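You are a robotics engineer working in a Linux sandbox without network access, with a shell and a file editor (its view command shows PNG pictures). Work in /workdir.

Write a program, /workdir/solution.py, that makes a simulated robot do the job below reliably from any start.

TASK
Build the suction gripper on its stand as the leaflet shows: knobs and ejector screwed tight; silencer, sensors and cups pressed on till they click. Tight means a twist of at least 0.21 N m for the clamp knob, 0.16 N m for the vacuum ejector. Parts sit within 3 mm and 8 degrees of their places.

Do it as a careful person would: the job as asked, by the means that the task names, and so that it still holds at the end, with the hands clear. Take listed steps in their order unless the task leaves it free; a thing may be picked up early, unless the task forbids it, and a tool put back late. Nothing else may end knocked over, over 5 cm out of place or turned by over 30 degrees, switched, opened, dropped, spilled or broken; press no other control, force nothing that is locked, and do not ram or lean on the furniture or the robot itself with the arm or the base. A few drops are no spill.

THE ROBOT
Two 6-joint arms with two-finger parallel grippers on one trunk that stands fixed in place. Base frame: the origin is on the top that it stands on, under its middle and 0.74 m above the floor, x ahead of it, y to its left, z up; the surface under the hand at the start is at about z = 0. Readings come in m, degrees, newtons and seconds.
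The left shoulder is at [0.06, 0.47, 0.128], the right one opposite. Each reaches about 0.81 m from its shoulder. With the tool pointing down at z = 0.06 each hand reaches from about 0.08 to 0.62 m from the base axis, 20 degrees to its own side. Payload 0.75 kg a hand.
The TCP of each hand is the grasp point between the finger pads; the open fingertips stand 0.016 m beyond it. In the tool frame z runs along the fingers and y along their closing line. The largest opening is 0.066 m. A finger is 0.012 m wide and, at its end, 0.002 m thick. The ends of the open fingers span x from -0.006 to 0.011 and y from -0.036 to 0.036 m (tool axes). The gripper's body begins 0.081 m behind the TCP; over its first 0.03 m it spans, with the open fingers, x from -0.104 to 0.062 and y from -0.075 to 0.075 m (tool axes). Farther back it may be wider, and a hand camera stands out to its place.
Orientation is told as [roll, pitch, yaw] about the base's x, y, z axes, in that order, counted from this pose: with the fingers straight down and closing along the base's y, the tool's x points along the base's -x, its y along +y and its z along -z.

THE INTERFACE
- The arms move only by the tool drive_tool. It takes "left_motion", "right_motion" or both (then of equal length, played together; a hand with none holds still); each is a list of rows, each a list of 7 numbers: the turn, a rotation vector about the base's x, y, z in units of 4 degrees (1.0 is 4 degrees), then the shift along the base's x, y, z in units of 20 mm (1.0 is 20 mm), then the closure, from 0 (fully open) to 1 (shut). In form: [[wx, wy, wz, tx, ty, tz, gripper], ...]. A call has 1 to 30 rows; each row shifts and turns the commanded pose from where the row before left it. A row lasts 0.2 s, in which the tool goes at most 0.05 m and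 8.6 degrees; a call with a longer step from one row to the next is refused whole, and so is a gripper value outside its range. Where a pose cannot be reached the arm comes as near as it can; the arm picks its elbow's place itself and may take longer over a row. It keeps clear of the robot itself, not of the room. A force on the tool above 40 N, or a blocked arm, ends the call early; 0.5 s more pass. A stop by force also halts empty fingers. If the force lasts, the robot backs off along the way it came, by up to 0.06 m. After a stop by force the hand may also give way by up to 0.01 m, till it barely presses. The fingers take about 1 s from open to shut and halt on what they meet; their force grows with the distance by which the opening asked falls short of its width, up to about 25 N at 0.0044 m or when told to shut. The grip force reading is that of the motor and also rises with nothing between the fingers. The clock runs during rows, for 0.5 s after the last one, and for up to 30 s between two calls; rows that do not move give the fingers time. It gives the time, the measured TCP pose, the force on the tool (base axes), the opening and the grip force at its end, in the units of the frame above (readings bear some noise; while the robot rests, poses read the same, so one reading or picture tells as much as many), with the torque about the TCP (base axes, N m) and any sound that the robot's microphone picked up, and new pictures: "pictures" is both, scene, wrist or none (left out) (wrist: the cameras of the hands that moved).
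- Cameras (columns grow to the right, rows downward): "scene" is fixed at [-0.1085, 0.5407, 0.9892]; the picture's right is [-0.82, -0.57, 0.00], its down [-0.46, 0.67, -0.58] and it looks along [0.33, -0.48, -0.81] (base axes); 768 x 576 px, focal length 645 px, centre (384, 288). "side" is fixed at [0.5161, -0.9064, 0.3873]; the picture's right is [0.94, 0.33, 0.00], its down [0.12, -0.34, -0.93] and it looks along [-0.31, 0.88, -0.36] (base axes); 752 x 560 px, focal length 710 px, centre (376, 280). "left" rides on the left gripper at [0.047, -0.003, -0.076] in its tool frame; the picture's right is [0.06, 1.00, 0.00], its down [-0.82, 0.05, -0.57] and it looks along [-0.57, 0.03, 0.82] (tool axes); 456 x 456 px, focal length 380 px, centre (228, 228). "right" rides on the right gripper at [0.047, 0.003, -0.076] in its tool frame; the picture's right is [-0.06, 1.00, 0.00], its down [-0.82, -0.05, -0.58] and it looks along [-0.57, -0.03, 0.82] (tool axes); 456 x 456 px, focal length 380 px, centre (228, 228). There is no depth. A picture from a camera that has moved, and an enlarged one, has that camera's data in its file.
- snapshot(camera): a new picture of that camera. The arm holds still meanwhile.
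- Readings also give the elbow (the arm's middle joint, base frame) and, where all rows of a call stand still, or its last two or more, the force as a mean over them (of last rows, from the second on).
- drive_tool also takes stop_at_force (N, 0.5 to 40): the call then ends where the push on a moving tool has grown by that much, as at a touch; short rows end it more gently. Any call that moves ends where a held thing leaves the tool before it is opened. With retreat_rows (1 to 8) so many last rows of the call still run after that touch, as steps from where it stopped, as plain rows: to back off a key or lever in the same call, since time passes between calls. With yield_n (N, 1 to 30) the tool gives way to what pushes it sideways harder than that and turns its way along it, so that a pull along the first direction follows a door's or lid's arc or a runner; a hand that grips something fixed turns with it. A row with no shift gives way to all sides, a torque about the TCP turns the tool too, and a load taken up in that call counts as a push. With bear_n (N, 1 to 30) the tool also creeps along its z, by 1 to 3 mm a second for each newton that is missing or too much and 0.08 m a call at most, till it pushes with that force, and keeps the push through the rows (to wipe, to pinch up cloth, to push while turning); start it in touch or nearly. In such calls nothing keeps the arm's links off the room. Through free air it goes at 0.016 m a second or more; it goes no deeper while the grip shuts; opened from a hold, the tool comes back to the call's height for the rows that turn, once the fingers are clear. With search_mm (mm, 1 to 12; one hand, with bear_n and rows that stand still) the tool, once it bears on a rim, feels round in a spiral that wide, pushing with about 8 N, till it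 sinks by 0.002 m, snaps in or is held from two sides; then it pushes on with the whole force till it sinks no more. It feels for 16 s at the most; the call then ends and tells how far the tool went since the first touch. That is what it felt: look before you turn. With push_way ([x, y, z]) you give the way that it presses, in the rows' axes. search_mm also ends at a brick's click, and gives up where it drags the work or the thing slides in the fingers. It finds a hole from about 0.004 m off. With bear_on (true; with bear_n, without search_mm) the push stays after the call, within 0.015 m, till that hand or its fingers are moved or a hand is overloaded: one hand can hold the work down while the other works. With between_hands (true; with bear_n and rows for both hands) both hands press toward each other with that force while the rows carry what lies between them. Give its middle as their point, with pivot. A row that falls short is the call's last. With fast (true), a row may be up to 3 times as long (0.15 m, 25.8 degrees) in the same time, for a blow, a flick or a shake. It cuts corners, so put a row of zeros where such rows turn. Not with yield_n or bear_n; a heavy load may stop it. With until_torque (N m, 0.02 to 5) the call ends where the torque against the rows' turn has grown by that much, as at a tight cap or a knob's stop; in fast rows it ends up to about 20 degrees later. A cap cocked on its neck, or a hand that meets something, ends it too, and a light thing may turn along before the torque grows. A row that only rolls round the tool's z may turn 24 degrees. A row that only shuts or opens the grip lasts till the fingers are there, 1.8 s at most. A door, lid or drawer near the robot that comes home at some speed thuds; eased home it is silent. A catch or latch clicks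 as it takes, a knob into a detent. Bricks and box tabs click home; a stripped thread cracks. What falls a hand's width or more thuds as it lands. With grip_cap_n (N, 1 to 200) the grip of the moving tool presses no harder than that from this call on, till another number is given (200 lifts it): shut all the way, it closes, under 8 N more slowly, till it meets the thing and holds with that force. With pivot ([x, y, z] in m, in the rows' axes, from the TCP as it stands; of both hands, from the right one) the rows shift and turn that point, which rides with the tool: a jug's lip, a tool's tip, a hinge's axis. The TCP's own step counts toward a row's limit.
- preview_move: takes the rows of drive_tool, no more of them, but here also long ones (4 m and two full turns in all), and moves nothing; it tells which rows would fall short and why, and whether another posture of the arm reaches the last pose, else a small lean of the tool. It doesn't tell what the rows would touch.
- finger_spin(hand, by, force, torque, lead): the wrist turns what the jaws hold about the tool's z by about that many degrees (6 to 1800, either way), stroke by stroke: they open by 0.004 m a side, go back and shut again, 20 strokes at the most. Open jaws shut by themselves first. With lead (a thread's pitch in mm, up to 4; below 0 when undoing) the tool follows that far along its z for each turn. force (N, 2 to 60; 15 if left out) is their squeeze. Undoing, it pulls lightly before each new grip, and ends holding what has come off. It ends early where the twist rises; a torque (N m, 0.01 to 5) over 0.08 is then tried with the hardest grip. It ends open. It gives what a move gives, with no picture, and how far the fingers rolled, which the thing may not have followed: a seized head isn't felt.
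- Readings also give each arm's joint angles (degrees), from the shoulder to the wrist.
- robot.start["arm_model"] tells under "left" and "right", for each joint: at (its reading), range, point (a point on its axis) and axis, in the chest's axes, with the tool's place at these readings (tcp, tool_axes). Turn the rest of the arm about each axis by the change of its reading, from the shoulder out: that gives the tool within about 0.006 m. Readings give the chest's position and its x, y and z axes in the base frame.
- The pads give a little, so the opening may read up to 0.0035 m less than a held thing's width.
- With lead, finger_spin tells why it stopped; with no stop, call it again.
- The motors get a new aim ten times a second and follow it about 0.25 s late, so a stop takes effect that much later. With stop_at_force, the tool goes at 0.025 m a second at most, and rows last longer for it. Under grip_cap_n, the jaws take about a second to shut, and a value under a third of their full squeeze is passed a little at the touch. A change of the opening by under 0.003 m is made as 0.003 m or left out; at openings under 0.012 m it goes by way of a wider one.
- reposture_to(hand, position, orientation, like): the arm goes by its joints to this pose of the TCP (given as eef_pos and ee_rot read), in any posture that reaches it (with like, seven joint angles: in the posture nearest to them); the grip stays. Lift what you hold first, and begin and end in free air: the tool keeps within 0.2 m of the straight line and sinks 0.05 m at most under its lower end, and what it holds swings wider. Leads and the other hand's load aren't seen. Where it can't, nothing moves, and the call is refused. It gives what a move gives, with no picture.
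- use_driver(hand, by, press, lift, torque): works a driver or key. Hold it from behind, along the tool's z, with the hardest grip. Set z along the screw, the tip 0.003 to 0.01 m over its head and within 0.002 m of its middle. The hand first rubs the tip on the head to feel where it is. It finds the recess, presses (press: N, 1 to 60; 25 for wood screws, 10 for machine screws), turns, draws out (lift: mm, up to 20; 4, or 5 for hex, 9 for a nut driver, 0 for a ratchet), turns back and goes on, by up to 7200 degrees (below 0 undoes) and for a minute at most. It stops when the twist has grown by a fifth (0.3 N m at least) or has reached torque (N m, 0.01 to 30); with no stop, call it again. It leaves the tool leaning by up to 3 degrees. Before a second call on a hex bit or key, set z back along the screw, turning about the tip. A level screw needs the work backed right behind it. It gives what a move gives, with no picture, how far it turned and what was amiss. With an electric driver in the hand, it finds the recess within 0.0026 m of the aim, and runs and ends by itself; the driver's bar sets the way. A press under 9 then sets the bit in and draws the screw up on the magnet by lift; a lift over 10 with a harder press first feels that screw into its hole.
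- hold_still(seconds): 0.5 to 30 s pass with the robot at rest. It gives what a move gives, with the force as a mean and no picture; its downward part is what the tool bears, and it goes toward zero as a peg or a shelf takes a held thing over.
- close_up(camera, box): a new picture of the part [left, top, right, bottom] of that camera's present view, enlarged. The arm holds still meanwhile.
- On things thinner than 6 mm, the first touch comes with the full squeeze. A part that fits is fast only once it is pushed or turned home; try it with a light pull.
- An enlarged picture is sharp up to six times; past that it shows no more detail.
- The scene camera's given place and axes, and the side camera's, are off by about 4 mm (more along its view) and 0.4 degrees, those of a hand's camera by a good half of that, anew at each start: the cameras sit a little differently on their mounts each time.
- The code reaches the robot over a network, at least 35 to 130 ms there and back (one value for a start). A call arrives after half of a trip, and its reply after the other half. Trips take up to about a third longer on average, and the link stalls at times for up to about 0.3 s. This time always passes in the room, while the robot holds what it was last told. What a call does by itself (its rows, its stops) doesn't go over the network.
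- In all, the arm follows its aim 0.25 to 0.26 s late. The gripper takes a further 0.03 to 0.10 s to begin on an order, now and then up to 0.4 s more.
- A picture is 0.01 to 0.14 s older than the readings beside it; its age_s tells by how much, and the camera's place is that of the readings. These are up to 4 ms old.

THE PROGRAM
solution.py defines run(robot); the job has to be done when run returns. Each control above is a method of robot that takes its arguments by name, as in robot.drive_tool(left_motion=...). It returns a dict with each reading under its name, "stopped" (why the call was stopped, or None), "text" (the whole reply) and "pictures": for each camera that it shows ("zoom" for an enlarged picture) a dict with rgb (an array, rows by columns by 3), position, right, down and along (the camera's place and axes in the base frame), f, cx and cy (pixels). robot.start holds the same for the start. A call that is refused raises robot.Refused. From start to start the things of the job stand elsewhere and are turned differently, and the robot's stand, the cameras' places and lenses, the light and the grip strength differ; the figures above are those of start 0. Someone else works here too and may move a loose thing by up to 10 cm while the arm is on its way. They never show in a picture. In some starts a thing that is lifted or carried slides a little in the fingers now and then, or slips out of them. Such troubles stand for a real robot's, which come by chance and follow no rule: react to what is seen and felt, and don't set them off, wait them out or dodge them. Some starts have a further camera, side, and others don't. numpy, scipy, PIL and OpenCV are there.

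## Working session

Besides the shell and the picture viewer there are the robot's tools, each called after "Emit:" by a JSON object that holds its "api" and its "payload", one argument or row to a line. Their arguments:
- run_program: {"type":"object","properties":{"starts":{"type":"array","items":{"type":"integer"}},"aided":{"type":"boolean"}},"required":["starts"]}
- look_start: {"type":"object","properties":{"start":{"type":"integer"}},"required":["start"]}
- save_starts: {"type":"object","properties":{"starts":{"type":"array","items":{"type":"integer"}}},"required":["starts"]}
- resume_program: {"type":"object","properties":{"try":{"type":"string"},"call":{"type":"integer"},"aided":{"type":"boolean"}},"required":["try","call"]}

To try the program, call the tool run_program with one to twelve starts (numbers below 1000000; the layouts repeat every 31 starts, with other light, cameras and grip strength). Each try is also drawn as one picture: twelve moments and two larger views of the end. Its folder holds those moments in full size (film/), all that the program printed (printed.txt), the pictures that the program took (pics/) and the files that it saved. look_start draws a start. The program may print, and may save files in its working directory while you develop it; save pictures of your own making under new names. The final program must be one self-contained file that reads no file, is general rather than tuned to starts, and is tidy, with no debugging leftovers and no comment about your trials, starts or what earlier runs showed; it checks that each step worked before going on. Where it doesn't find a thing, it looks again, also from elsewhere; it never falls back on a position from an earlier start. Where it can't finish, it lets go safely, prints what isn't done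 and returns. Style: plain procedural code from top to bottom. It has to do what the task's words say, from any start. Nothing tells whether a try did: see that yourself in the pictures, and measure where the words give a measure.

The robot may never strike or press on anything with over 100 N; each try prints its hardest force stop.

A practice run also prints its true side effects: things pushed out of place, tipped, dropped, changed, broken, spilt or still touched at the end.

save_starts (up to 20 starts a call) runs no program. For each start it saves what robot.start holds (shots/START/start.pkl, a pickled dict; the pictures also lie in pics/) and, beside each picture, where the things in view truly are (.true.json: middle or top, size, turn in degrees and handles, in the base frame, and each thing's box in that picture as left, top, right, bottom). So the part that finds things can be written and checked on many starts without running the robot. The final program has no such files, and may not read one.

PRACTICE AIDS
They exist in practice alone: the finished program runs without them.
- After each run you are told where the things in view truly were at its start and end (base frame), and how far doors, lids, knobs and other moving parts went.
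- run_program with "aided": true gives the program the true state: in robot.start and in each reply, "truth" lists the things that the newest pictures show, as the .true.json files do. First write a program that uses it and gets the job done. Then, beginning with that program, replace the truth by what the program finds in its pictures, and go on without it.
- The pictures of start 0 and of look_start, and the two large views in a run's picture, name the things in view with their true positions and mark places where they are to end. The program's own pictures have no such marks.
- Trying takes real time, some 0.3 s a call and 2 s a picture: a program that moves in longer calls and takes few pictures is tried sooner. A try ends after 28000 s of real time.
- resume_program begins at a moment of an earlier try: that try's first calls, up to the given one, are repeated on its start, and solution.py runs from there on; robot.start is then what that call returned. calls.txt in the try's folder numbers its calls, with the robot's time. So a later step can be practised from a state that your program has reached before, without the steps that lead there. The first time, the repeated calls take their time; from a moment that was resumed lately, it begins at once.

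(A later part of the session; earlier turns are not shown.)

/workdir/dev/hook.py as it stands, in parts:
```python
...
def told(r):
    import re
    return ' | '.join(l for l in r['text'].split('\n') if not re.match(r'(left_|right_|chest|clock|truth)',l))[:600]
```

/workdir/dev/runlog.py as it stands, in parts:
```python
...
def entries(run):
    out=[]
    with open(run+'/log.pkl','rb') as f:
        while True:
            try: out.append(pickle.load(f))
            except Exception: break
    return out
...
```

```bash
cd /workdir && cat src/k_plan.py src/l_pick.py
```

```text
# ---------------------------------------------------------------- choosing grasps

# The leaflet's steps: the kind of part, the step that carries it (None: the stand) and its place there (mm).
STEPS = ([("spine", None, (0, 0, 36))]
         + [("cross arm", 0, (0, 85 * s, 20)) for s in PAIR] + [("knob", 0, (0, 85 * s, 32)) for s in PAIR]
         + [("ejector", 0, (0, 0, 20)), ("silencer", 5, (0, 0, 30))] + [("sensor", 0, (0, 44 * s, 9)) for s in PAIR]
         + [(kind, arm, (58 * s, 0, z)) for kind, z in (("spring", 16), ("cup", 43)) for arm in (1, 2) for s in PAIR])
SCREWED, PRESSED = ("knob", "ejector"), ("silencer", "sensor", "cup")
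SPOTS = np.array([(x, y, 0) for x in np.arange(0.07, 0.52, 0.02) for y in np.arange(-0.46, 0.47, 0.02)])
RELAY = 3.0    # the cost of setting a part down and taking it again, against that of an awkward grasp


def seat_pose(step):
    _, carrier, place = STEPS[step]
    under = S["stand"] if carrier is None else S["built"][carrier]["T"] if carrier in S["built"] else seat_pose(carrier)
    return under @ pose(np.array(place) * MM)


def still_to_come():
    return [{"kind": STEPS[step][0], "T": seat_pose(step)} for step in range(len(STEPS)) if step not in S["built"]]


def hold_pose(kind, hold, spin=0.0):
    """A part's pose in the tool's frame."""
    lean, height, depth = hold
    across = 0 if kind in SCREWED and lean == 0 else 3.8 * MM
    return pose((across, 0, 0.016 - depth), rot_y(np.pi - lean) @ rot_z(spin)) @ pose((0, 0, -height))


def levelled(kind, T):
    """The same pose of a round part, turned about its axis till its y is level."""
    if KINDS[kind]["spins"] or tilt_of(T) < 0.2 or tilt_of(T) > np.pi - 0.2:
        return T
    return pose(T[:3, 3], rot_z(np.arctan2(T[1, 2], T[0, 2])) @ rot_y(tilt_of(T)))


def spins_of(kind, T, step=15):
    if KINDS[kind]["spins"]:
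        return KINDS[kind]["spins"]
    return np.arange(0, 360, step) * DEG if abs(T[2, 2]) > 0.98 else (0, np.pi)


def lowest(kind, T):
    return apply(T, KINDS[kind]["skin"])[:, 2].min()


def backed(T, far):
    return shifted(T, -far * T[:3, 2])


def hand_cost(space, side, T, widths, floor, rise=0.03):
    """How awkward it is to have the hand at a pose and to get there, and the best opening; None if it can't be."""
    q = reach(side, T)
    if q is None or reach(side, shifted(T, rise * EZ)) is None or reach(side, backed(T, 0.05)) is None:
        return None
    if apply(T, finger_points(widths[0]))[:, 2].min() < floor + 0.4 * MM:
        return None
    body = min(body_gap(space, side, T, q), body_gap(space, side, backed(T, 0.05), q))
    if body < 0.004:
        return None
    gaps = []
    for width in widths:
        points = np.vstack([apply(backed(T, back), finger_points(width)) for back in (0, 0.018)])
        points[:, 2] = np.maximum(points[:, 2], floor + 0.009)
        gaps.append(min(distance(space, points), 0.007))
    if max(gaps) < 0.3 * MM:
        return None
    strain = max(0, 42 * DEG - q[2]) * 3 + max(0, 35 * DEG - q[4]) * 3 + 0.1 * abs(q[5]) + 0.1 * abs(q[3])
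    return 0.002 / max(gaps) + 0.008 / body + strain, widths[int(np.argmax(gaps))]


def best_pick(space, side, kind, T, hold, near=None):
    """The handiest way to take a lying part by a hold: cost, its pose in the hand and the opening. None if there is none."""
    T = levelled(kind, T)
    floor = lowest(kind, T)
    options = []
    for spin in spins_of(kind, T, 60 if kind == "knob" else 15):
        in_hand = hold_pose(kind, hold, spin)
        found = hand_cost(space, side, T @ inv(in_hand), KINDS[kind]["width"] + np.array([15, 10, 6]) * MM, floor)
        if found:
            apart = 0 if near is None else np.linalg.norm(rotvec(near @ in_hand @ inv(T)))
            options.append((found[0] + apart, in_hand, found[1]))
    return min(options, key=lambda o: o[0], default=None)


def best_put(space, side, kind, in_hand, targets, rise=0.03):
    """The handiest of some poses to bring a held part to: cost, that pose and the opening to let go with."""
    options = []
    for T in targets:
        floor = lowest(kind, T)
        found = hand_cost(space, side, T @ inv(in_hand), KINDS[kind]["width"] + np.array([12, 7]) * MM, floor, rise)
        if found:
            options.append((found[0], T, found[1]))
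    return min(options, key=lambda o: o[0], default=None)


def turned(kind, T):
    """All poses that leave a part the same as at T."""
    return [T @ pose(R=rot_z(a)) for a in ((0, np.pi) if KINDS[kind]["spins"] else np.arange(0, 360, 15) * DEG)]


def alike(kind, T, in_hand):
    """The poses like T in which a held part can be set down."""
    if abs(T[2, 2]) > 0.98:
        return turned(kind, T)
    closing = in_hand[1, :3]
    return [T @ pose(R=rot_z(a + np.arctan2(closing[0], closing[1]))) for a in (0, np.pi)]


def hold_cost(kind, hold):
    deepest = max(h[2] for h in KINDS[kind]["holds"] if h[:2] == hold[:2])
    return 1.5 * abs(hold[0]) + (0.8 if hold[2] < deepest else 0)


def first_spin(kind):
    return (KINDS[kind]["spins"] or (0,))[0]


def finishes(step):
    """The hands and holds that can bring a part to its seat, each with its cost."""
    kind = STEPS[step][0]
    space, out = room(), []
    for side in SIDES:
        for hold in KINDS[kind]["holds"]:
            if abs(hold[0]) <= (0 if kind in SCREWED else 61 * DEG):
                put = best_put(space, side, kind, hold_pose(kind, hold, first_spin(kind)), turned(kind, seat_pose(step)),
                               KINDS[kind]["entry"] + 0.025)
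                if put:
                    out.append((put[0] + hold_cost(kind, hold), side, hold))
    return sorted(out)


def any_grasp(kind):
    return sorted((hold_cost(kind, hold), side, hold) for side in SIDES for hold in KINDS[kind]["holds"]
                  if abs(hold[0]) <= 61 * DEG)


def best_way(space, kind, T, ends, bar=1e3):
    """The cheapest pick that suits one of some (cost, hand, hold): a plan, or None."""
    best = None
    for cost, side, hold in ends:
        if cost + 0.5 >= (best["cost"] if best else bar):
            break
        pick = best_pick(space, side, kind, T, hold)
        if pick and cost + pick[0] < (best["cost"] if best else bar):
            best = {"cost": cost + pick[0], "side": side, "hold": hold, "in_hand": pick[1], "width": pick[2]}
    return best


def lay_downs(kind, spot, tilt):
    if tilt == 0 and not KINDS[kind]["spins"]:
        return [resting(kind, spot, 0, 0)]
    return [resting(kind, spot, yaw * DEG, tilt) for yaw in range(0, 180 if tilt == 0 else 360, 30)]


def free_spots(part, sides):
    """Clear places on the table that the given hands reach, the handiest first."""
    space = room(part, more=still_to_come())
    wanted = KINDS[part["kind"]]["width"] / 2 + 0.035
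    out = []
    for spot in SPOTS:
        far = [np.linalg.norm((spot - SHOULDER[side])[:2]) for side in sides]
        if max(far) < 0.66 and min(far) > 0.24:
            gap = distance(space, spot[None] + 0.008 * EZ, far=wanted)
            if gap > wanted - 0.022:
                out.append((40 * (wanted - gap) + sum(12 * max(0, f - 0.5) for f in far)
                            + np.linalg.norm(spot - middle(part)) + np.linalg.norm(spot - S["stand"][:3, 3]), spot))
    return [spot for _, spot in sorted(out, key=lambda o: o[0])]


def best_relay(part, ends, bar=1e3):
    """The cheapest way to set a part down where one of some (cost, hand, hold) can take it: a plan, or None."""
    kind = part["kind"]
    here, clear, later = room(), room(part), room(part, more=still_to_come())
    picks = [(side, hold, best_pick(here, side, kind, part["T"], hold)) for side in SIDES for hold in KINDS[kind]["holds"]]
    picks = sorted(((pick[0] + 0.4 * hold_cost(kind, hold), side, hold, pick) for side, hold, pick in picks if pick),
                   key=lambda p: p[0])
    best = None
    for tilt in ([0.0] if 0 in KINDS[kind]["rests"] else []) + ([np.pi / 2] if not KINDS[kind]["spins"] else []):
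        for giver, taker in {(p[1], e[1]) for p in picks for e in ends}:
            tried, hits = [], 0
            for spot in free_spots(part, {giver, taker}):
                if hits >= 2 or len(tried) >= 14:
                    break
                if any(np.linalg.norm(spot - other) < 0.03 for other in tried):
                    continue
                tried.append(spot)
                for T in lay_downs(kind, spot, tilt):
                    limit = (best["cost"] if best else bar) - RELAY - picks[0][0] - 0.5 - tilt
                    if distance(later, apply(T, KINDS[kind]["skin"])) < 0.01:
                        continue
                    then = best_way(later, kind, T, [e for e in ends if e[1] == taker], limit)
                    for cost, side, hold, pick in picks if then else ():
                        put = side == giver and best_put(clear, side, kind, pick[1], alike(kind, T, pick[1]))
                        if put:
                            hits += 1
                            cost += put[0] + then["cost"] + RELAY + tilt
                            if cost < (best["cost"] if best else bar):
                                best = {"cost": cost, "side": side, "hold": hold, "in_hand": pick[1], "width": pick[2],
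                                        "spot": T}
                            break
    return best


def plan_for(step):
    """Which part to take for a step, how, and whether to set it down on the way: a plan, or None."""
    kind, ends, space = STEPS[step][0], finishes(step), room()
    parts = sorted(loose(kind), key=lambda p: -p["merit"])[:sum(
        STEPS[k][0] == kind and k not in S["built"] for k in range(len(STEPS)))]
    best = None
    for part in parts:
        plan = best_way(space, kind, part["T"], ends, best["cost"] if best else 1e3)
        best = dict(plan, part=part) if plan else best
    for goal in (ends, any_grasp(kind)):
        for part in parts:
            if not best or goal is ends and best["cost"] > RELAY + ends[0][0] + 1.7:
                plan = best_relay(part, goal, best["cost"] if best else 1e3)
                best = dict(plan, part=part) if plan else best
    return best


def hemmed_in(part):
    """Whether a part lies where the growing gripper would cover it or keep the hands from it."""
    kind, later = part["kind"], still_to_come()
    if (abs(apply(inv(S["stand"]), middle(part))[:2]) > (0.14, 0.18)).any() or KINDS[kind]["spins"]:
        return False
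    near = distance(solids([placed_shape(p) for p in later]), apply(part["T"], KINDS[kind]["skin"])) < 0.012
    return near or best_way(room(more=later), kind, part["T"], any_grasp(kind), 3.2 + tilt_of(part["T"])) is None


def plan_to_clear(part):
    plan = best_relay(part, any_grasp(part["kind"]))
    return plan and dict(plan, part=part)

# ---------------------------------------------------------------- picking up and setting down

HOVER = 0.065


def known(part):
    return any(p is part for p in S["parts"])


def examine(view, part):
    """Find out from an enlarged picture how a loose part lies. Gives the part, or None if it is not there."""
    kind, K = part["kind"], KINDS[part["kind"]]
    was = middle(part)
    detect(view)
    near = [p for p in loose(kind) if np.linalg.norm(middle(p) - was) < 0.03]
    if not near:
        return None
    part = min(near, key=lambda p: np.linalg.norm(middle(p) - was))
    if K["spins"]:
        views, poses = [view], [part["T"]]
    else:
        views = [zoom(view, middle(part) + K["model"]["radius"] * np.vstack([np.eye(3), -np.eye(3)]))]
        views.insert(0, halved(views[0]))
        survey_maps(views[0])
        blob = views[0]["paints"][K["colour"]] & cover(views[0], [placed_shape(part)], grow=0.008)
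        if blob.sum() < 30:
            return None
        poses = [part["T"]] + guesses(views[0], kind, np.mean(np.nonzero(blob), axis=1)[::-1], blob)
    best = identify(views[0], kind, poses, [part], tries=6)
    if not best or best["merit"] < 0.4:
        lose(part)
        return None
    others = in_the_way(views, K["model"], best["T"], [part])
    lean = 1.0 if K["spins"] else 3.0
    T, agree = fit(views, K["model"], best["T"], lying_belief(kind, best["T"], 3, lean), others, (5, 4, 3, 2, 1.5, 1.5))[:2]
    part.update(best, T=T)
    note('examine', kind, middle(part) * 1000, tilt_of(T) / DEG, 'merit', best["merit"], 'agree', agree, 'moved', (middle(part) - was) * 1000)
    return part


def feel(views, side):
    """Measure how the held part sits in the hand. Gives how well the pictures agree."""
    part, tool = S["held"][side], views[0]["tool"]
    model, mean = KINDS[part["kind"]]["model"], tool @ part["in_hand"]
    centre = apply(tool, [0.004, 0, 0.01])
    prior = belief(centre, (2, 0.6, 1.5), (1.5, 5, 1.5), tool[:3, :3])
    starts = [mean] + [T for pitch in (-14, -7, 0, 7, 14) for _, T in slide(
        views[0], model, nudged(mean, centre, np.r_[0, 0, 0, pitch * DEG * tool[:3, 1]]), 24)]
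    fits = [fit(views[:1], model, T, prior, mean=mean) for T in starts]
    T = max(fits, key=lambda f: f[1] + (0.04 if f is fits[0] else 0))[0]
    T, agree = fit(views, model, T, prior, reaches=(4, 3, 2, 1.5, 1.2), mean=mean)[:2]
    change = inv(tool) @ T @ inv(part["in_hand"])
    note('feel', part["kind"], 'agree', agree, 'shift', (apply(change, [0.004, 0, 0.01]) - [0.004, 0, 0.01]) * 1000, 'turn', rotvec(change) / DEG)
    if agree > 0.4:
        part["in_hand"] = inv(tool) @ T
        update_hands()
    return agree


def pick_up(plan):
    """Look at the plan's part from close by and take it. False if it has to be planned anew."""
    side, part = plan["side"], plan["part"]
    kind, model = part["kind"], KINDS[part["kind"]]["model"]
    grasp = levelled(kind, part["T"]) @ inv(plan["in_hand"])
    view = view_from(side, backed(grasp, HOVER if reach(side, backed(grasp, HOVER)) is not None else 0.05))
    part = examine(view, part)
    pick = part and best_pick(room(), side, kind, part["T"], plan["hold"], near=grasp)
    if not pick:
        return False
    _, in_hand, width = pick
    part["T"] = levelled(kind, part["T"])
    before, grasp = grasp, part["T"] @ inv(in_hand)
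    if np.linalg.norm(grasp[:3, 3] - before[:3, 3]) > 0.025 or np.linalg.norm(rotvec(grasp @ inv(before))) > 35 * DEG:
        return False
    set_opening(side, width)
    path = line(side, S["at"][side], backed(grasp, 0.045))
    path += line(side, backed(grasp, 0.045), backed(grasp, 0.022), 0.012)
    closer = hand_view(side, follow(side, path, rest=1, pictures="wrist")["pictures"][side])
    survey_maps(closer)
    others = in_the_way([closer], model, part["T"], [part])
    T, agree = fit([closer], model, part["T"], lying_belief(kind, part["T"], 2), others)[:2]
    note('closer', agree, (T[:3, 3] - part["T"][:3, 3]) * 1000, showing(closer, kind, T, others))
    if agree < 0.35 or showing(closer, kind, T, others)[1] < 0.15:
        straight(side, backed(grasp, 0.05))
        lose(part)
        return False
    part["T"] = T
    grasp = shifted(grasp, (T @ inv(in_hand))[:3, 3] + 0.01 * (T @ inv(in_hand))[:3, 2] - apply(grasp, [0, 0, 0.01]))
    settle(side, backed(grasp, 0.018), 1.5 * MM, tries=2)
    straight(side, backed(grasp, 0.004), 0.007)
    straight(side, grasp, 0.004)
    settle(side, grasp, 0.7 * MM)
    note('grasp miss', miss(side, grasp) * 1000, S["reply"][side + "_force"])
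    grip(side, 0)
    note('gripped', opening(side) * 1000, S["reply"][side + "_grasp_force"], miss(side, grasp) * 1000)
    off = (inv(S["at"][side]) @ grasp)[:3, 3] + 0.01 * (inv(S["at"][side]) @ grasp)[:3, 2] - [0, 0, 0.01]
    if abs(opening(side) + 0.001 - KINDS[kind]["width"]) > 0.005:
        let_go(side, width)
        lose(part)
        return False
    part["in_hand"] = shifted(in_hand, off * [1, 0, 1])
    S["held"][side] = part
    up = shifted(S["at"][side], 0.03 * EZ)
    reply = straight(side, up, 0.012, rest=1, pictures="wrist")
    feel([hand_view(side, reply["pictures"][side])], side)
    return True


def let_go(side, width, back=HOVER):
    """Open the fingers and draw the hand back. Gives the view from there."""
    grip(side, width)
    S["held"][side] = None
    here = S["at"][side]
    while reach(side, backed(here, back), 0) is None and back > 0.03:
        back -= 0.005
    path = line(side, here, backed(here, 0.025), 0.01) + line(side, backed(here, 0.025), backed(here, back))
    return hand_view(side, follow(side, path, rest=1, pictures="wrist")["pictures"][side])


def set_down(side, spot):
    """Lay the held part on the table, as at the pose spot or turned about its axis."""
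    part = S["held"][side]
    kind = part["kind"]
    put = best_put(room(), side, kind, part["in_hand"], alike(kind, spot, part["in_hand"]))
    if not put:
        raise RuntimeError("the %s cannot be set down" % kind)
    _, T, width = put
    reply = travel(side, shifted(T @ inv(part["in_hand"]), 0.03 * EZ), rest=1, pictures="wrist")
    feel([hand_view(side, reply["pictures"][side])], side)
    goal = T @ inv(part["in_hand"])
    straight(side, shifted(goal, 0.006 * EZ), 0.01)
    straight(side, shifted(goal, 0.001 * EZ), 0.004)
    straight(side, shifted(goal, -0.0015 * EZ), 0.003)
    note('down', miss(side, goal) * 1000, S["reply"][side + "_force"])
    view = let_go(side, width)
    part["T"] = T
    part["grain"] = 1.0
    detect(view)
```

```bash
cd /workdir && cat src/m_seat.py src/n_main.py; cat dev/plan1.py dev/det3.py dev/cp.py dev/runlog.py dev/fake.py
```

```text
# ---------------------------------------------------------------- building

PITCH = 1.05 * MM


def carrier_of(step):
    """The shape and the pose of what a step's part goes on."""
    carrier = STEPS[step][1]
    if carrier is None:
        return STAND, S["stand"]
    return KINDS[S["built"][carrier]["kind"]]["model"], S["built"][carrier]["T"]


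def sight_seat(view, side, step):
    """Measure the held part and its seat in the same pictures. Gives the seat's pose."""
    part, seat = S["held"][side], seat_pose(step)
    K = KINDS[part["kind"]]
    views = [view]
    if not K["spins"]:
        views.append(zoom(view, np.vstack([apply(part["T"], K["skin"]), apply(seat, K["skin"] * [1, 1, 0.4])])))
    feel(views, side)
    model, T = carrier_of(step)
    things = [thing for thing in in_the_way(views, model, T) if thing[1] is not T]
    found, agree, count, _ = fit(views, model, T, belief(seat[:3, 3], (1.2, 1.2, 0.5), (0.3, 0.3, 0.7)), things)
    out = found @ inv(T) @ seat if agree > 0.45 and count > 25 else seat
    note('seat', agree, count, (out[:3, 3] - seat[:3, 3]) * 1000, rotvec(out @ inv(seat)) / DEG)
    return out


def aligned(kind, seat, T):
    """The pose on a seat that is nearest to a part's pose."""
    local = inv(seat) @ T
    spin = np.arctan2(local[1, 0] - local[0, 1], local[0, 0] + local[1, 1])
    return seat @ pose(R=rot_z(np.round(spin / np.pi) * np.pi if KINDS[kind]["spins"] else spin))


def over_seat(side, seat, height):
    """The tool's pose that holds its part so high over a seat."""
    part = S["held"][side]
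    return shifted(aligned(part["kind"], seat, part["T"]), height * seat[:3, 2]) @ inv(part["in_hand"])


def off_seat(side, seat):
    return apply(inv(seat), S["held"][side]["T"][:3, 3])


def bring_over(side, step):
    """Carry the held part to just over its seat and line it up. Gives the seat's pose and the opening to let go with."""
    part = S["held"][side]
    kind, entry = part["kind"], KINDS[part["kind"]]["entry"]
    put = best_put(room(), side, kind, part["in_hand"], turned(kind, seat_pose(step)), entry + 0.025)
    if not put:
        raise RuntimeError("the %s does not lie right in the hand" % kind)
    reply = travel(side, shifted(put[1] @ inv(part["in_hand"]), (entry + 0.025) * EZ), rest=1, pictures="wrist")
    seat = sight_seat(hand_view(side, reply["pictures"][side]), side, step)
    straight(side, over_seat(side, seat, entry + 0.012), 0.006)
    reply = straight(side, over_seat(side, seat, entry + 0.006), 0.003, rest=1, pictures="wrist")
    seat = sight_seat(hand_view(side, reply["pictures"][side]), side, step)
    for height in (0.0035, 0.002, 0.0015, 0.001, 0.001):
        straight(side, over_seat(side, seat, entry + height), 0.003)
        off = off_seat(side, seat)
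        note('at', height * 1000, off * 1000, tilt_of(inv(seat) @ part["T"]) / DEG)
        if np.hypot(*off[:2]) < 0.5 * MM and off[2] < entry + 0.003:
            break
    return seat, put[2]


def bear_down(side, step, seat, force, **options):
    """Push the held part down on its seat. Gives how far it then is off its place, and whether it clicked."""
    reply = push(side, -seat[:3, 2], force, pictures="wrist", **options)
    note('pushed', force, off_seat(side, seat) * 1000, reply[side + "_force"], told(reply))
    seat = sight_seat(hand_view(side, reply["pictures"][side]), side, step)
    note('seen', off_seat(side, seat) * 1000, tilt_of(inv(seat) @ S["held"][side]["T"]) / DEG)
    return off_seat(side, seat), heard(reply, "click")


def heard(reply, sound):
    return any(sound in line for line in reply["text"].lower().split("\n") if "sound" in line or "hear" in line)


def screw(side, seat, height):
    """Turn the held part down its thread, stroke by stroke, until it is tight."""
    width = KINDS[S["held"][side]["kind"]]["width"] + 0.014
    for _ in range(18):
        by, stopped = roll(side, 162 * DEG - S["q"][side][5], until_torque=0.12)
        height = max(height - PITCH * by / (2 * np.pi), 0)
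        note('roll', by / DEG, height * 1000, off_seat(side, seat) * 1000, opening(side) * 1000, twist(side))
        grip(side, width)
        roll(side, -60 * DEG * ((S["q"][side][5] + 162 * DEG) // (60 * DEG)))
        note('back', off_seat(side, seat) * 1000)
        settle(side, over_seat(side, seat, height), 0.8 * MM, tries=3)
        grip(side, 0)
        if stopped:
            by, stopped = roll(side, 36 * DEG, 1.5 * DEG, until_torque=0.3)
            note('tighten', by / DEG, stopped, opening(side) * 1000, twist(side))
            if stopped:
                return True
    return False


def twist(side):
    return np.array(S["reply"][side + "_wrist_torque"]) @ arm_pose(S["q"][side])[:3, 2]


def inspect(view, part, step):
    """Measure a built-in part. Gives its offset from its seat."""
    seat = aligned(part["kind"], seat_pose(step), part["T"])
    K = KINDS[part["kind"]]
    views = [view] if K["spins"] else [view, zoom(view, apply(seat, K["skin"]), 25)]
    others = in_the_way(views, K["model"], seat, [part])
    fits = [fit(views, K["model"], shifted(seat, rise * EZ), belief(seat[:3, 3], (1, 1, 6), (2, 2, 4)), others, mean=seat)
            for rise in np.arange(0, K["entry"], 0.004)[:4]]
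    T, agree = max(fits, key=lambda f: f[1])[:2]
    note('inspect', agree, apply(inv(seat), T[:3, 3]) * 1000, rotvec(inv(seat) @ T) / DEG)
    part["T"] = seat_pose(step) @ inv(seat) @ T if K["spins"] else T


def put_on(side, step):
    part = S["held"][side]
    kind, entry = part["kind"], KINDS[part["kind"]]["entry"]
    for _ in range(3):
        seat, width = bring_over(side, step)
        off, clicked = bear_down(side, step, seat, 6, search_mm=3)
        if off[2] < entry - 0.002 and np.hypot(*off[:2]) < 0.003:
            break
        straight(side, over_seat(side, seat, entry + 0.015), 0.006)
    else:
        raise RuntimeError("the %s does not go on its seat" % kind)
    checkpoint()
    if kind in SCREWED:
        screw(side, seat, off[2])
    if kind in PRESSED:
        for force in (12, 20, 30):
            if not clicked:
                off, clicked = bear_down(side, step, seat, force, rows=8)
    view = let_go(side, width)
    part["seated"], S["built"][step] = True, part
    inspect(view, part, step)


# ---------------------------------------------------------------- the job

def hunt(kind):
    """Look round until a loose part of a kind is known: first where it was lost, then everywhere, ever closer."""
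    for far in (0.3, 0.3, 0.24):
        search(SIDES, lambda: loose(kind), far)
        if loose(kind):
            return
        S["unseen"] = S["open_cells"].copy()
    raise RuntimeError("no %s is to be found" % kind)


def carry_out(plan):
    """Take a plan's part, and set it down if the plan says so. True if it is now in the hand."""
    note('plan', plan["part"]["kind"], plan['side'], round(plan['hold'][0] / DEG), plan['hold'][2], round(plan['cost'], 2), 'spot' in plan and plan['spot'][:3, 3].round(3).tolist())
    if not pick_up(plan):
        return False
    if "spot" in plan:
        set_down(plan["side"], plan["spot"])
    return "spot" not in plan


def clear_site():
    """Move away the parts that lie where the gripper is to be built."""
    for _ in range(12):
        plans = (plan_to_clear(part) for part in loose() if hemmed_in(part))
        plan = next((plan for plan in plans if plan), None)
        if not plan:
            return
        carry_out(plan)


def fetch(step):
    """Get a step's part into a hand that can build it in. Gives that hand."""
    kind = STEPS[step][0]
    for _ in range(8):
        if not loose(kind):
            hunt(kind)
        plan = plan_for(step)
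        if not plan:
            raise RuntimeError("no hand can take the %s" % kind)
        if carry_out(plan):
            return plan["side"]
    raise RuntimeError("the %s could not be picked up" % kind)


def put_aside(side):
    """Lay a held part on a free place of the table."""
    part = S["held"][side]
    kind, space = part["kind"], room(more=still_to_come())
    for spot in free_spots(part, [side])[:60:3]:
        for T in [T for tilt in KINDS[kind]["rests"] for T in lay_downs(kind, spot, tilt)]:
            if distance(space, apply(T, KINDS[kind]["skin"])) > 0.01 and best_put(
                    room(), side, kind, part["in_hand"], alike(kind, T, part["in_hand"])):
                return set_down(side, T)
    raise RuntimeError("there is no place to set the %s down" % kind)


def recover():
    """After a mishap: lay down what a hand holds, or draw the empty hand back."""
    side = S["busy"]
    if S["held"][side]:
        straight(side, shifted(S["at"][side], 0.035 * EZ), 0.01)
        put_aside(side)
    elif path_gap(room(), side, [inverse(side, S["at"][side])], OPEN) < 0.01:
        let_go(side, max(opening(side), 0.02))


def build(step):
    for _ in range(3):
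        try:
            if step == 0:
                clear_site()
            put_on(fetch(step), step)
            return
        except RuntimeError as trouble:
            note('TROUBLE', trouble)
            recover()
    raise RuntimeError("the %s could not be built in" % STEPS[step][0])
from det1 import *
import sys,re
STANDS=pickle.load(open('tmp/stands.pkl','rb')) if os.path.exists('tmp/stands.pkl') else {}
def setup(k):
    start=pickle.load(open('shots/%d/start.pkl'%k,'rb'))
    class R: pass
    r=R(); r.start=start; r.snapshot=lambda camera:dict(pictures=start['pictures'],stopped=None)
    S.clear(); begin(r); S['built']={}
    if k not in STANDS:
        find_fixtures(); STANDS[k]=(S['x'].copy(),S['leaflet']); pickle.dump(STANDS,open('tmp/stands.pkl','wb'))
    S['x'],S['leaflet']=STANDS[k]; S.update(calibrated(S['x']))
    S['at']={s:tool_pose(SHOULDER[s]+[0.27,0,0.14]) for s in SIDES}
    for t in truth_of(k):
        kind=NAMES[t['name']]; tilt=t['tilt']*DEG if t['tilt']>10 else 0
        yaw=(t['yaw']+(180 if t['tilt']>10 else 0)+(0 if kind!='spring' else 90))*DEG
        S['parts'].append(dict(kind=kind,T=resting(kind,np.array(t['centre']),yaw,tilt),merit=1,seated=False))
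    rng=np.random.default_rng(k)
    while True:
        p=np.r_[rng.uniform(.08,.5),rng.uniform(-.48,.1),0]; T=resting('silencer',p,rng.uniform(0,6.3),np.pi/2)
        if distance(room(),apply(T,KINDS['silencer']['skin'])+[0,0,.006])>.005 and distance(solids([placed_shape(q) for q in S['parts']]),apply(T,KINDS['silencer']['skin']))>.015: break
    S['parts'].append(dict(kind='silencer',T=T,merit=1,seated=False))
def show(p): return '%s%+d/%d%s(%.1f)'%(p['side'][0],round(p['hold'][0]/DEG),p['hold'][2]*1000,'>%d,%d,t%d'%(*(p['spot'][:2,3]*100),tilt_of(p['spot'])/DEG) if 'spot' in p else '',p['cost'])
if __name__=='__main__':
  for k in map(int,sys.argv[1:]):
    setup(k); t0=time.time(); out=[]; n=0
    for q in loose():
        if hemmed_in(q):
            p=plan_to_clear(q); out.append('clear-%s:%s'%(q['kind'][:3],show(p) if p else 'FAIL%s'%(((middle(q)-S['stand'][:3,3])*1000).astype(int).tolist(),int(tilt_of(q['T'])/DEG)).__repr__())); n+=1
            if p: q['T']=p['spot']
    for step in range(len(STEPS)):
        out.append(STEPS[step][0][:3]+':')
        for _ in range(4):
            p=plan_for(step)
            if not p: out.append('FAIL%s'%[((middle(q)*1000).astype(int).tolist(),int(tilt_of(q['T'])/DEG)) for q in loose(STEPS[step][0])]); S['built'][step]=dict(kind=STEPS[step][0],T=seat_pose(step),seated=True); S['parts'].append(S['built'][step]); break
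            out.append(show(p)); n+=1
            if 'spot' in p: p['part']['T']=p['spot']
            else: p['part'].update(T=seat_pose(step),seated=True); S['built'][step]=p['part']; break
    print(k,(S['stand'][:2,3]*1000).astype(int),'%d moves %.0fs'%(n,time.time()-t0),' '.join(out),flush=True)
from det1 import *
import sys
def gauge(parts,things):
    A=[];B=[]
    for p in parts:
        c=middle(p); m=[t for t in things if NAMES[t['name']]==p['kind'] and np.linalg.norm(np.array(t['centre'])-c)<.025]
        if m and p['merit']>.6: A.append(m[0]['centre'][:2]); B.append(c[:2])
    A=np.array(A);B=np.array(B); a=A-A.mean(0); b=B-B.mean(0)
    th=np.arctan2((a[:,0]*b[:,1]-a[:,1]*b[:,0]).sum(),(a*b).sum()); R=rot_z(th)
    return pose(np.r_[B.mean(0),0]-R@np.r_[A.mean(0),0],R)
def crop(w,p,size=150):
    m=KINDS[p['kind']]['model']; im=draw(w,[(m,p['T'],(255,0,255))],scale=3)
    u,d=project(w,middle(p)); r=int(max(m['radius']*1.5,.03)*w['f']/d[0]*3); u=(u[0]*3).astype(int)
    im=cv2.copyMakeBorder(im,r,r,r,r,cv2.BORDER_CONSTANT)[max(u[1],0):u[1]+2*r,max(u[0],0):u[0]+2*r]
    im=cv2.resize(im,(size,size),interpolation=cv2.INTER_AREA)
    cv2.putText(im,'%s %.2f t%d n%d'%(p['kind'][:3],p['merit'],tilt_of(p['T'])/DEG,w['n']),(2,12),0,.4,(0,255,255),1); return im
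def replay(run,want=()):
    st=pickle.load(open(sorted(glob.glob(run+'/cp_*'))[0],'rb'))[0]; S.clear(); S.update(st); S['balance']={}; S['parts']=[]; tiles=[]
    t0=time.time(); n=0
    for v in run_views(run):
        if v['f']>500: continue
        v['tool']=forward(v['side'],v['q']+S['offsets'][v['side']]); v['T']=v['tool']@S['mount'][v['side']]
        w=full(v); before=[(p,p['T']) for p in S['parts']]; detect(w); n+=1
        for p in S['parts']:
            if p['kind'] in want and not any(p is b and p['T'] is T for b,T in before): tiles.append(crop(w,p))
    things=truth_of(int(run.split('start')[1])); G=gauge(S['parts'],things)
    things=[dict(t,centre=apply(G,t['centre']).round(4).tolist()) for t in things]
    print(run,'%.2f s/view'%((time.time()-t0)/n),'gauge',(G[:2,3]*1000).round(),(rotvec(G)[2]/DEG).round(2),'; '.join(compare(S['parts'],things,verbose=False)),'| low:',[(p['kind'],round(float(p['merit']),2)) for p in S['parts'] if p['merit']<.6])
    return tiles
if __name__=='__main__':
    rows=[replay(r,sys.argv[2].split(',')) for r in sorted(glob.glob('runs/%s_*'%sys.argv[1]))]
    n=min(12,max(map(len,rows))); blank=np.zeros((150,150,3),np.uint8)
    cv2.imwrite('tmp/det.png',np.vstack([np.hstack((r+[blank]*n)[:n]) for r in rows]))
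from runlog import *
import sys
def note(*a): pass
def load(path):
    st,n=pickle.load(open(path,'rb')); S.clear(); S.update(st); S['reply']=st['last']; return n
def show(p): return p and '%s%+d/%d%s(%.1f)'%(p['side'][0],round(p['hold'][0]/DEG),p['hold'][2]*1000,'>%d,%d,t%d'%(*(p['spot'][:2,3]*100),tilt_of(p['spot'])/DEG) if 'spot' in p else '',p['cost'])
def parts():
    for p in S['parts']: print(p['kind'],(middle(p)*1000).round(),round(tilt_of(p['T'])/DEG),round(p['merit'],2),p['seated'])
from util import *
for _f in sorted(glob.glob('/workdir/src/[a-y]_*.py')): exec(open(_f).read())
def entries(run):
    out=[]
    with open(run+'/log.pkl','rb') as f:
        while True:
            try: out.append(pickle.load(f))
            except Exception: break
    return out
def pic_index(run):
    out=[]
    for j in sorted(glob.glob(run+'/pics/*.json')):
        if j.endswith('.true.json'): continue
        p=json.load(open(j)); out.append((j[:-5]+'.png',np.array(p['position']),p['f'],p['cx'],p['cy']))
    return out
def run_views(run,cp=None):
    """views of a run, lazily loaded; with cp: camera poses from that checkpoint's calibration"""
    idx=pic_index(run); out=[]; used=set()
    st=pickle.load(open(cp,'rb'))[0] if cp else None
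    for e in entries(run):
        if e[0]!='view': continue
        _,n,v,op,pos,parts,fx=e
        c=[i for i in idx if abs(i[2]-v['f'])<.01 and abs(i[3]-.5-v['c'][0])<.01 and abs(i[4]-.5-v['c'][1])<.01 and np.linalg.norm(i[1]-pos)<2e-4 and i[0] not in used]
        if not c: continue
        used.add(c[0][0]); v=dict(v,n=n,file=c[0][0],opening=op,parts=parts,fx=fx)
        if st: v['tool']=forward(v['side'],v['q']+st['offsets'][v['side']]); v['T']=v['tool']@st['mount'][v['side']]
        out.append(v)
    return out
def full(v):
    rgb=cv2.imread(v['file'])[:,:,::-1].copy(); tone,grain=tone_of(rgb)
    w=dict(v,rgb=rgb,tone=tone,grain=grain,free=np.ones(tone.shape[:2],np.uint8))
    for s in PAIR:
        corners=project(w,apply(v['tool'],finger_corners(v['opening'],s)))[0]
        hull=cv2.convexHull(np.clip(corners,-20000,20000).round().astype(np.int32))
        cv2.fillConvexPoly(w['free'],hull,0); cv2.polylines(w['free'],[hull],True,0,3+int(v['f']/130))
    return w
def draw(view,items,scale=2,others=()):
    im=cv2.resize(view['rgb'][:,:,::-1],None,fx=scale,fy=scale,interpolation=cv2.INTER_CUBIC)
    for m,T,col in items:
        P,_=seen_edges(view,m,T,others,gap=4)
        if len(P):
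            for u in (project(view,apply(T,P))[0]+.5)*scale-.5: cv2.circle(im,(int(round(u[0])),int(round(u[1]))),1 if scale>.9 else 0,col,-1)
    return im
# crude kinematic stand-in for the robot: catches programming errors before a real try
import sys,os,pickle,json,glob,numpy as np
st=int(sys.argv[1]); start=pickle.load(open(f'/workdir/shots/{st}/start.pkl','rb'))
start['truth']=[t for f in glob.glob(f'/workdir/shots/{st}/pics/*.true.json') for t in json.load(open(f))['things']]
os.chdir('/workdir/tmp'); G={}; exec(open('/workdir/solution.py').read(),G)
class R:
    Refused=KeyError
    def __init__(s): s.start=start; s.T={k:G['read_pose'](start,k) for k in G['SIDES']}; s.M={k:G['inv'](s.T[k])@G['camera_pose'](start['pictures'][k]) for k in s.T}; s.t=0; s.w=dict(left=.066,right=.066)
    def pic(s,c):
        p=dict(start['pictures'][c])
        if c in s.T: T=s.T[c]@s.M[c]; p.update(position=T[:3,3],right=T[:3,0],down=T[:3,1],along=T[:3,2])
        return p
    def rep(s,pics):
        r=dict(start); r['pictures']=pics; r['clock']=s.t
        for k,T in s.T.items(): r[k+'_eef_pos']=list(T[:3,3]); r[k+'_ee_rot']=list(G['Rotation'].from_matrix(T[:3,:3]@G['DOWN']).as_euler('xyz',degrees=True)); r[k+'_grip_width']=s.w[k]
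        return r
    def drive_tool(s,pictures=None,**k):
        pics={}
        for side in s.T:
            for w in k.get(side+'_motion',[]):
                assert np.linalg.norm(w[:3])*4<8.6 and np.linalg.norm(w[3:6])*.02<.05 and len(k[side+'_motion'])<=30
                s.T[side]=G['pose'](s.T[side][:3,3]+np.array(w[3:6])*.02,G['turn'](np.array(w[:3])*4*np.pi/180)@s.T[side][:3,:3]); s.t+=.2; s.w[side]=.066*(1-w[6])
                if pictures: pics[side]=s.pic(side)
        s.t+=.6; return s.rep(pics)
    def snapshot(s,camera): return dict(pictures={camera:s.pic(camera)},stopped=None)
    def close_up(s,camera,box): return dict(pictures={'zoom':s.pic(camera)},stopped=None)
G['run'](R()); print(open('notes.txt').read()[-1500:])
```

```bash
cd /workdir && cat dev/txt.py dev/t6.py dev/drops.py dev/n.sh; python3 - <<'E'
import sys; sys.path.insert(0,'dev')
from runlog import *
import re,collections
c=collections.Counter()
for run in sorted(glob.glob('runs/0*_start*')):
    if not os.path.exists(run+'/log.pkl'): continue
    for e in entries(run):
        if e[0]=='call':
            for l in e[4].get('text','').split('\n'):
                if not re.match(r'(left_|right_|chest|clock|truth)',l): c[(e[2],re.sub(r'-?\d+\.?\d*','#',l)[:260])]+=1
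for k,v in c.most_common(40): print(v,k)
E
```

```text
from runlog import *
import sys,re
run,a,b=sys.argv[1],int(sys.argv[2]),int(sys.argv[3])
for e in entries('runs/'+run):
    if e[0]=='call' and a<=e[1]<=b:
        k=e[3]; side='left' if 'left_motion' in k else 'right'
        print(e[1],e[2],{x:(len(v) if 'motion' in x else np.round(v,2).tolist() if x=='push_way' else v) for x,v in k.items()},(e[5][side][:3,3]*1000).round(1),e[4].get(side+'_joint angles'),e[4].get(side+'_force'),e[4].get(side+'_grip_width'),' | '.join(l for l in e[4]['text'].split('\n') if not re.match(r'(left_|right_|chest|clock|truth|left joints|right joints)',l))[:300])
from cp import *
for run,cp,cases in (('012_start4','cp_39',[(27,'ejector'),(27,'silencer'),(29,'silencer'),(32,'knob'),(41,'silencer'),(117,'knob')]),('012_start1','cp_47',[(9,'silencer'),(49,'silencer'),(82,'spine'),(343,'silencer')]),('012_start2','cp_49',[(9,'knob'),(30,'sensor'),(31,'silencer'),(115,'knob')]),('012_start3','cp_34',[(69,'spine')])):
    load('runs/%s/%s.pkl'%(run,cp)); V=run_views('runs/'+run); print(run,S['balance'])
    for n,kind in cases:
        i=[k for k,v in enumerate(V) if v['n']==n][0]; a,b=V[i],V[i+1]; S['parts']=a['parts']; S.update(a['fx']); S['held']=dict(left=None,right=None)
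        p=[p for p in a['parts'] if p['kind']==kind and not any(q['kind']==kind and np.linalg.norm(middle(q)-middle(p))<0.02 for q in b['parts'])][0]
        w=full(a); survey_maps(w); others=in_the_way([w],KINDS[kind]['model'],p['T'],[p])
        ag=identify(w,kind,[p['T']],[p]); T=ag['T']
        f=fit([w],KINDS[kind]['model'],T,lying_belief(kind,T),others)
        m=cover(w,[(KINDS[kind]['bulk'],T)],(KINDS[kind]['colour'],))&(w['free']>0); rgb=w['rgb'][m]/255*S['balance'].get(a['side'],1)
        print(n,kind,'show',np.round(showing(w,kind,p['T'],others),2),np.round(showing(w,kind,T,others),2),'merit %.2f agree %.2f n %d out %.2f'%(ag['merit'],f[1],f[2],standing_out(w,kind,T)),'brass',np.round(showing(w,kind,T,others,'brass'),2) if kind in('knob','sensor','ejector') else '',np.percentile(rgb,[15,50,85],axis=0).round(2).tolist())
# parts that left the list between consecutive views, with a crop of the view that dropped them
from runlog import *
import sys
ims=[]
for run in sys.argv[1:]:
    V=run_views('runs/'+run)
    for a,b in zip(V,V[1:]):
        for p in a['parts']:
            if not any(q['kind']==p['kind'] and (np.linalg.norm(middle(q)-middle(p))<0.02 or 'in_hand' in q) for q in b['parts']) and 'in_hand' not in p:
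                print(run,a['n'],p['kind'],(middle(p)*1000).round(),round(tilt_of(p['T'])/DEG),round(p['merit'],2))
                w=full(a); im=draw(w,[(KINDS[p['kind']]['model'],p['T'],(255,0,255))],2); u,v=(project(w,middle(p))[0][0]*2).astype(int).clip(110,800)
                im=im[v-110:v+110,u-110:u+110].copy(); cv2.putText(im,'%s %d %s'%(run[4:],a['n'],p['kind']),(2,14),0,.45,(0,255,255),1); ims.append(im)
ims+=[0*ims[0]]*(-len(ims)%7); cv2.imwrite('tmp/a.png',np.vstack([np.hstack(ims[i:i+7]) for i in range(0,len(ims),7)]))
#!/bin/bash
# brief notes of a run
grep -v -E "^ *[0-9]+ +[0-9.]+ (feel|seat|at|back|closer|grasp|checkpoint|roll|STOPPED drive_tool stopped in row [0-9]+ .[a-z]+ hand.: (it sank|the torque))" /workdir/runs/$1/notes.txt | sed -E 's/(left|right) joints allow[^|]*\|//; s/the (left|right) tool went since the first touch/went/; s/stopped in row 2 \((left|right) hand\): //' | cut -c1-${2:-170}
2418 ('drive_tool', "left joints allow a turn about the tool's z of: [#, #]")
530 ('drive_tool', "right joints allow a turn about the tool's z of: [#, #]")
215 ('drive_tool', "left hand out of reach, approached as far as the arm can: row # (row #: the arm would meet the robot's body; short by # m and # degrees)")
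105 ('close_up', '# times; it has an f, cx and cy of its own')
19 ('snapshot', 'taken')
16 ('drive_tool', 'the left tool went since the first touch: [#, #, #]')
9 ('drive_tool', 'stopped in row # (left hand): it sank and bears again, or is held from two sides; the commanded pose is now the measured one')
9 ('drive_tool', 'stopped in row # (left hand): the torque grew by the amount asked; the commanded pose is now the measured one')
4 ('drive_tool', 'stops so far: #, the hardest at # N')
4 ('finger_spin', 'fingers rolled: #')
4 ('finger_spin', 'strokes: #')
2 ('drive_tool', 'stopped in row # (left hand): the force on the tool passed its limit at # N (the readings are from after the stop); the commanded pose is now the measured one')
1 ('finger_spin', 'stopped: the twist at the wrist rose to the torque asked for')
1 ('drive_tool', 'the right tool went since the first touch: [#, #, #]')
1 ('drive_tool', 'stopped in row # (right hand): it sank and bears again, or is held from two sides; the commanded pose is now the measured one')
```

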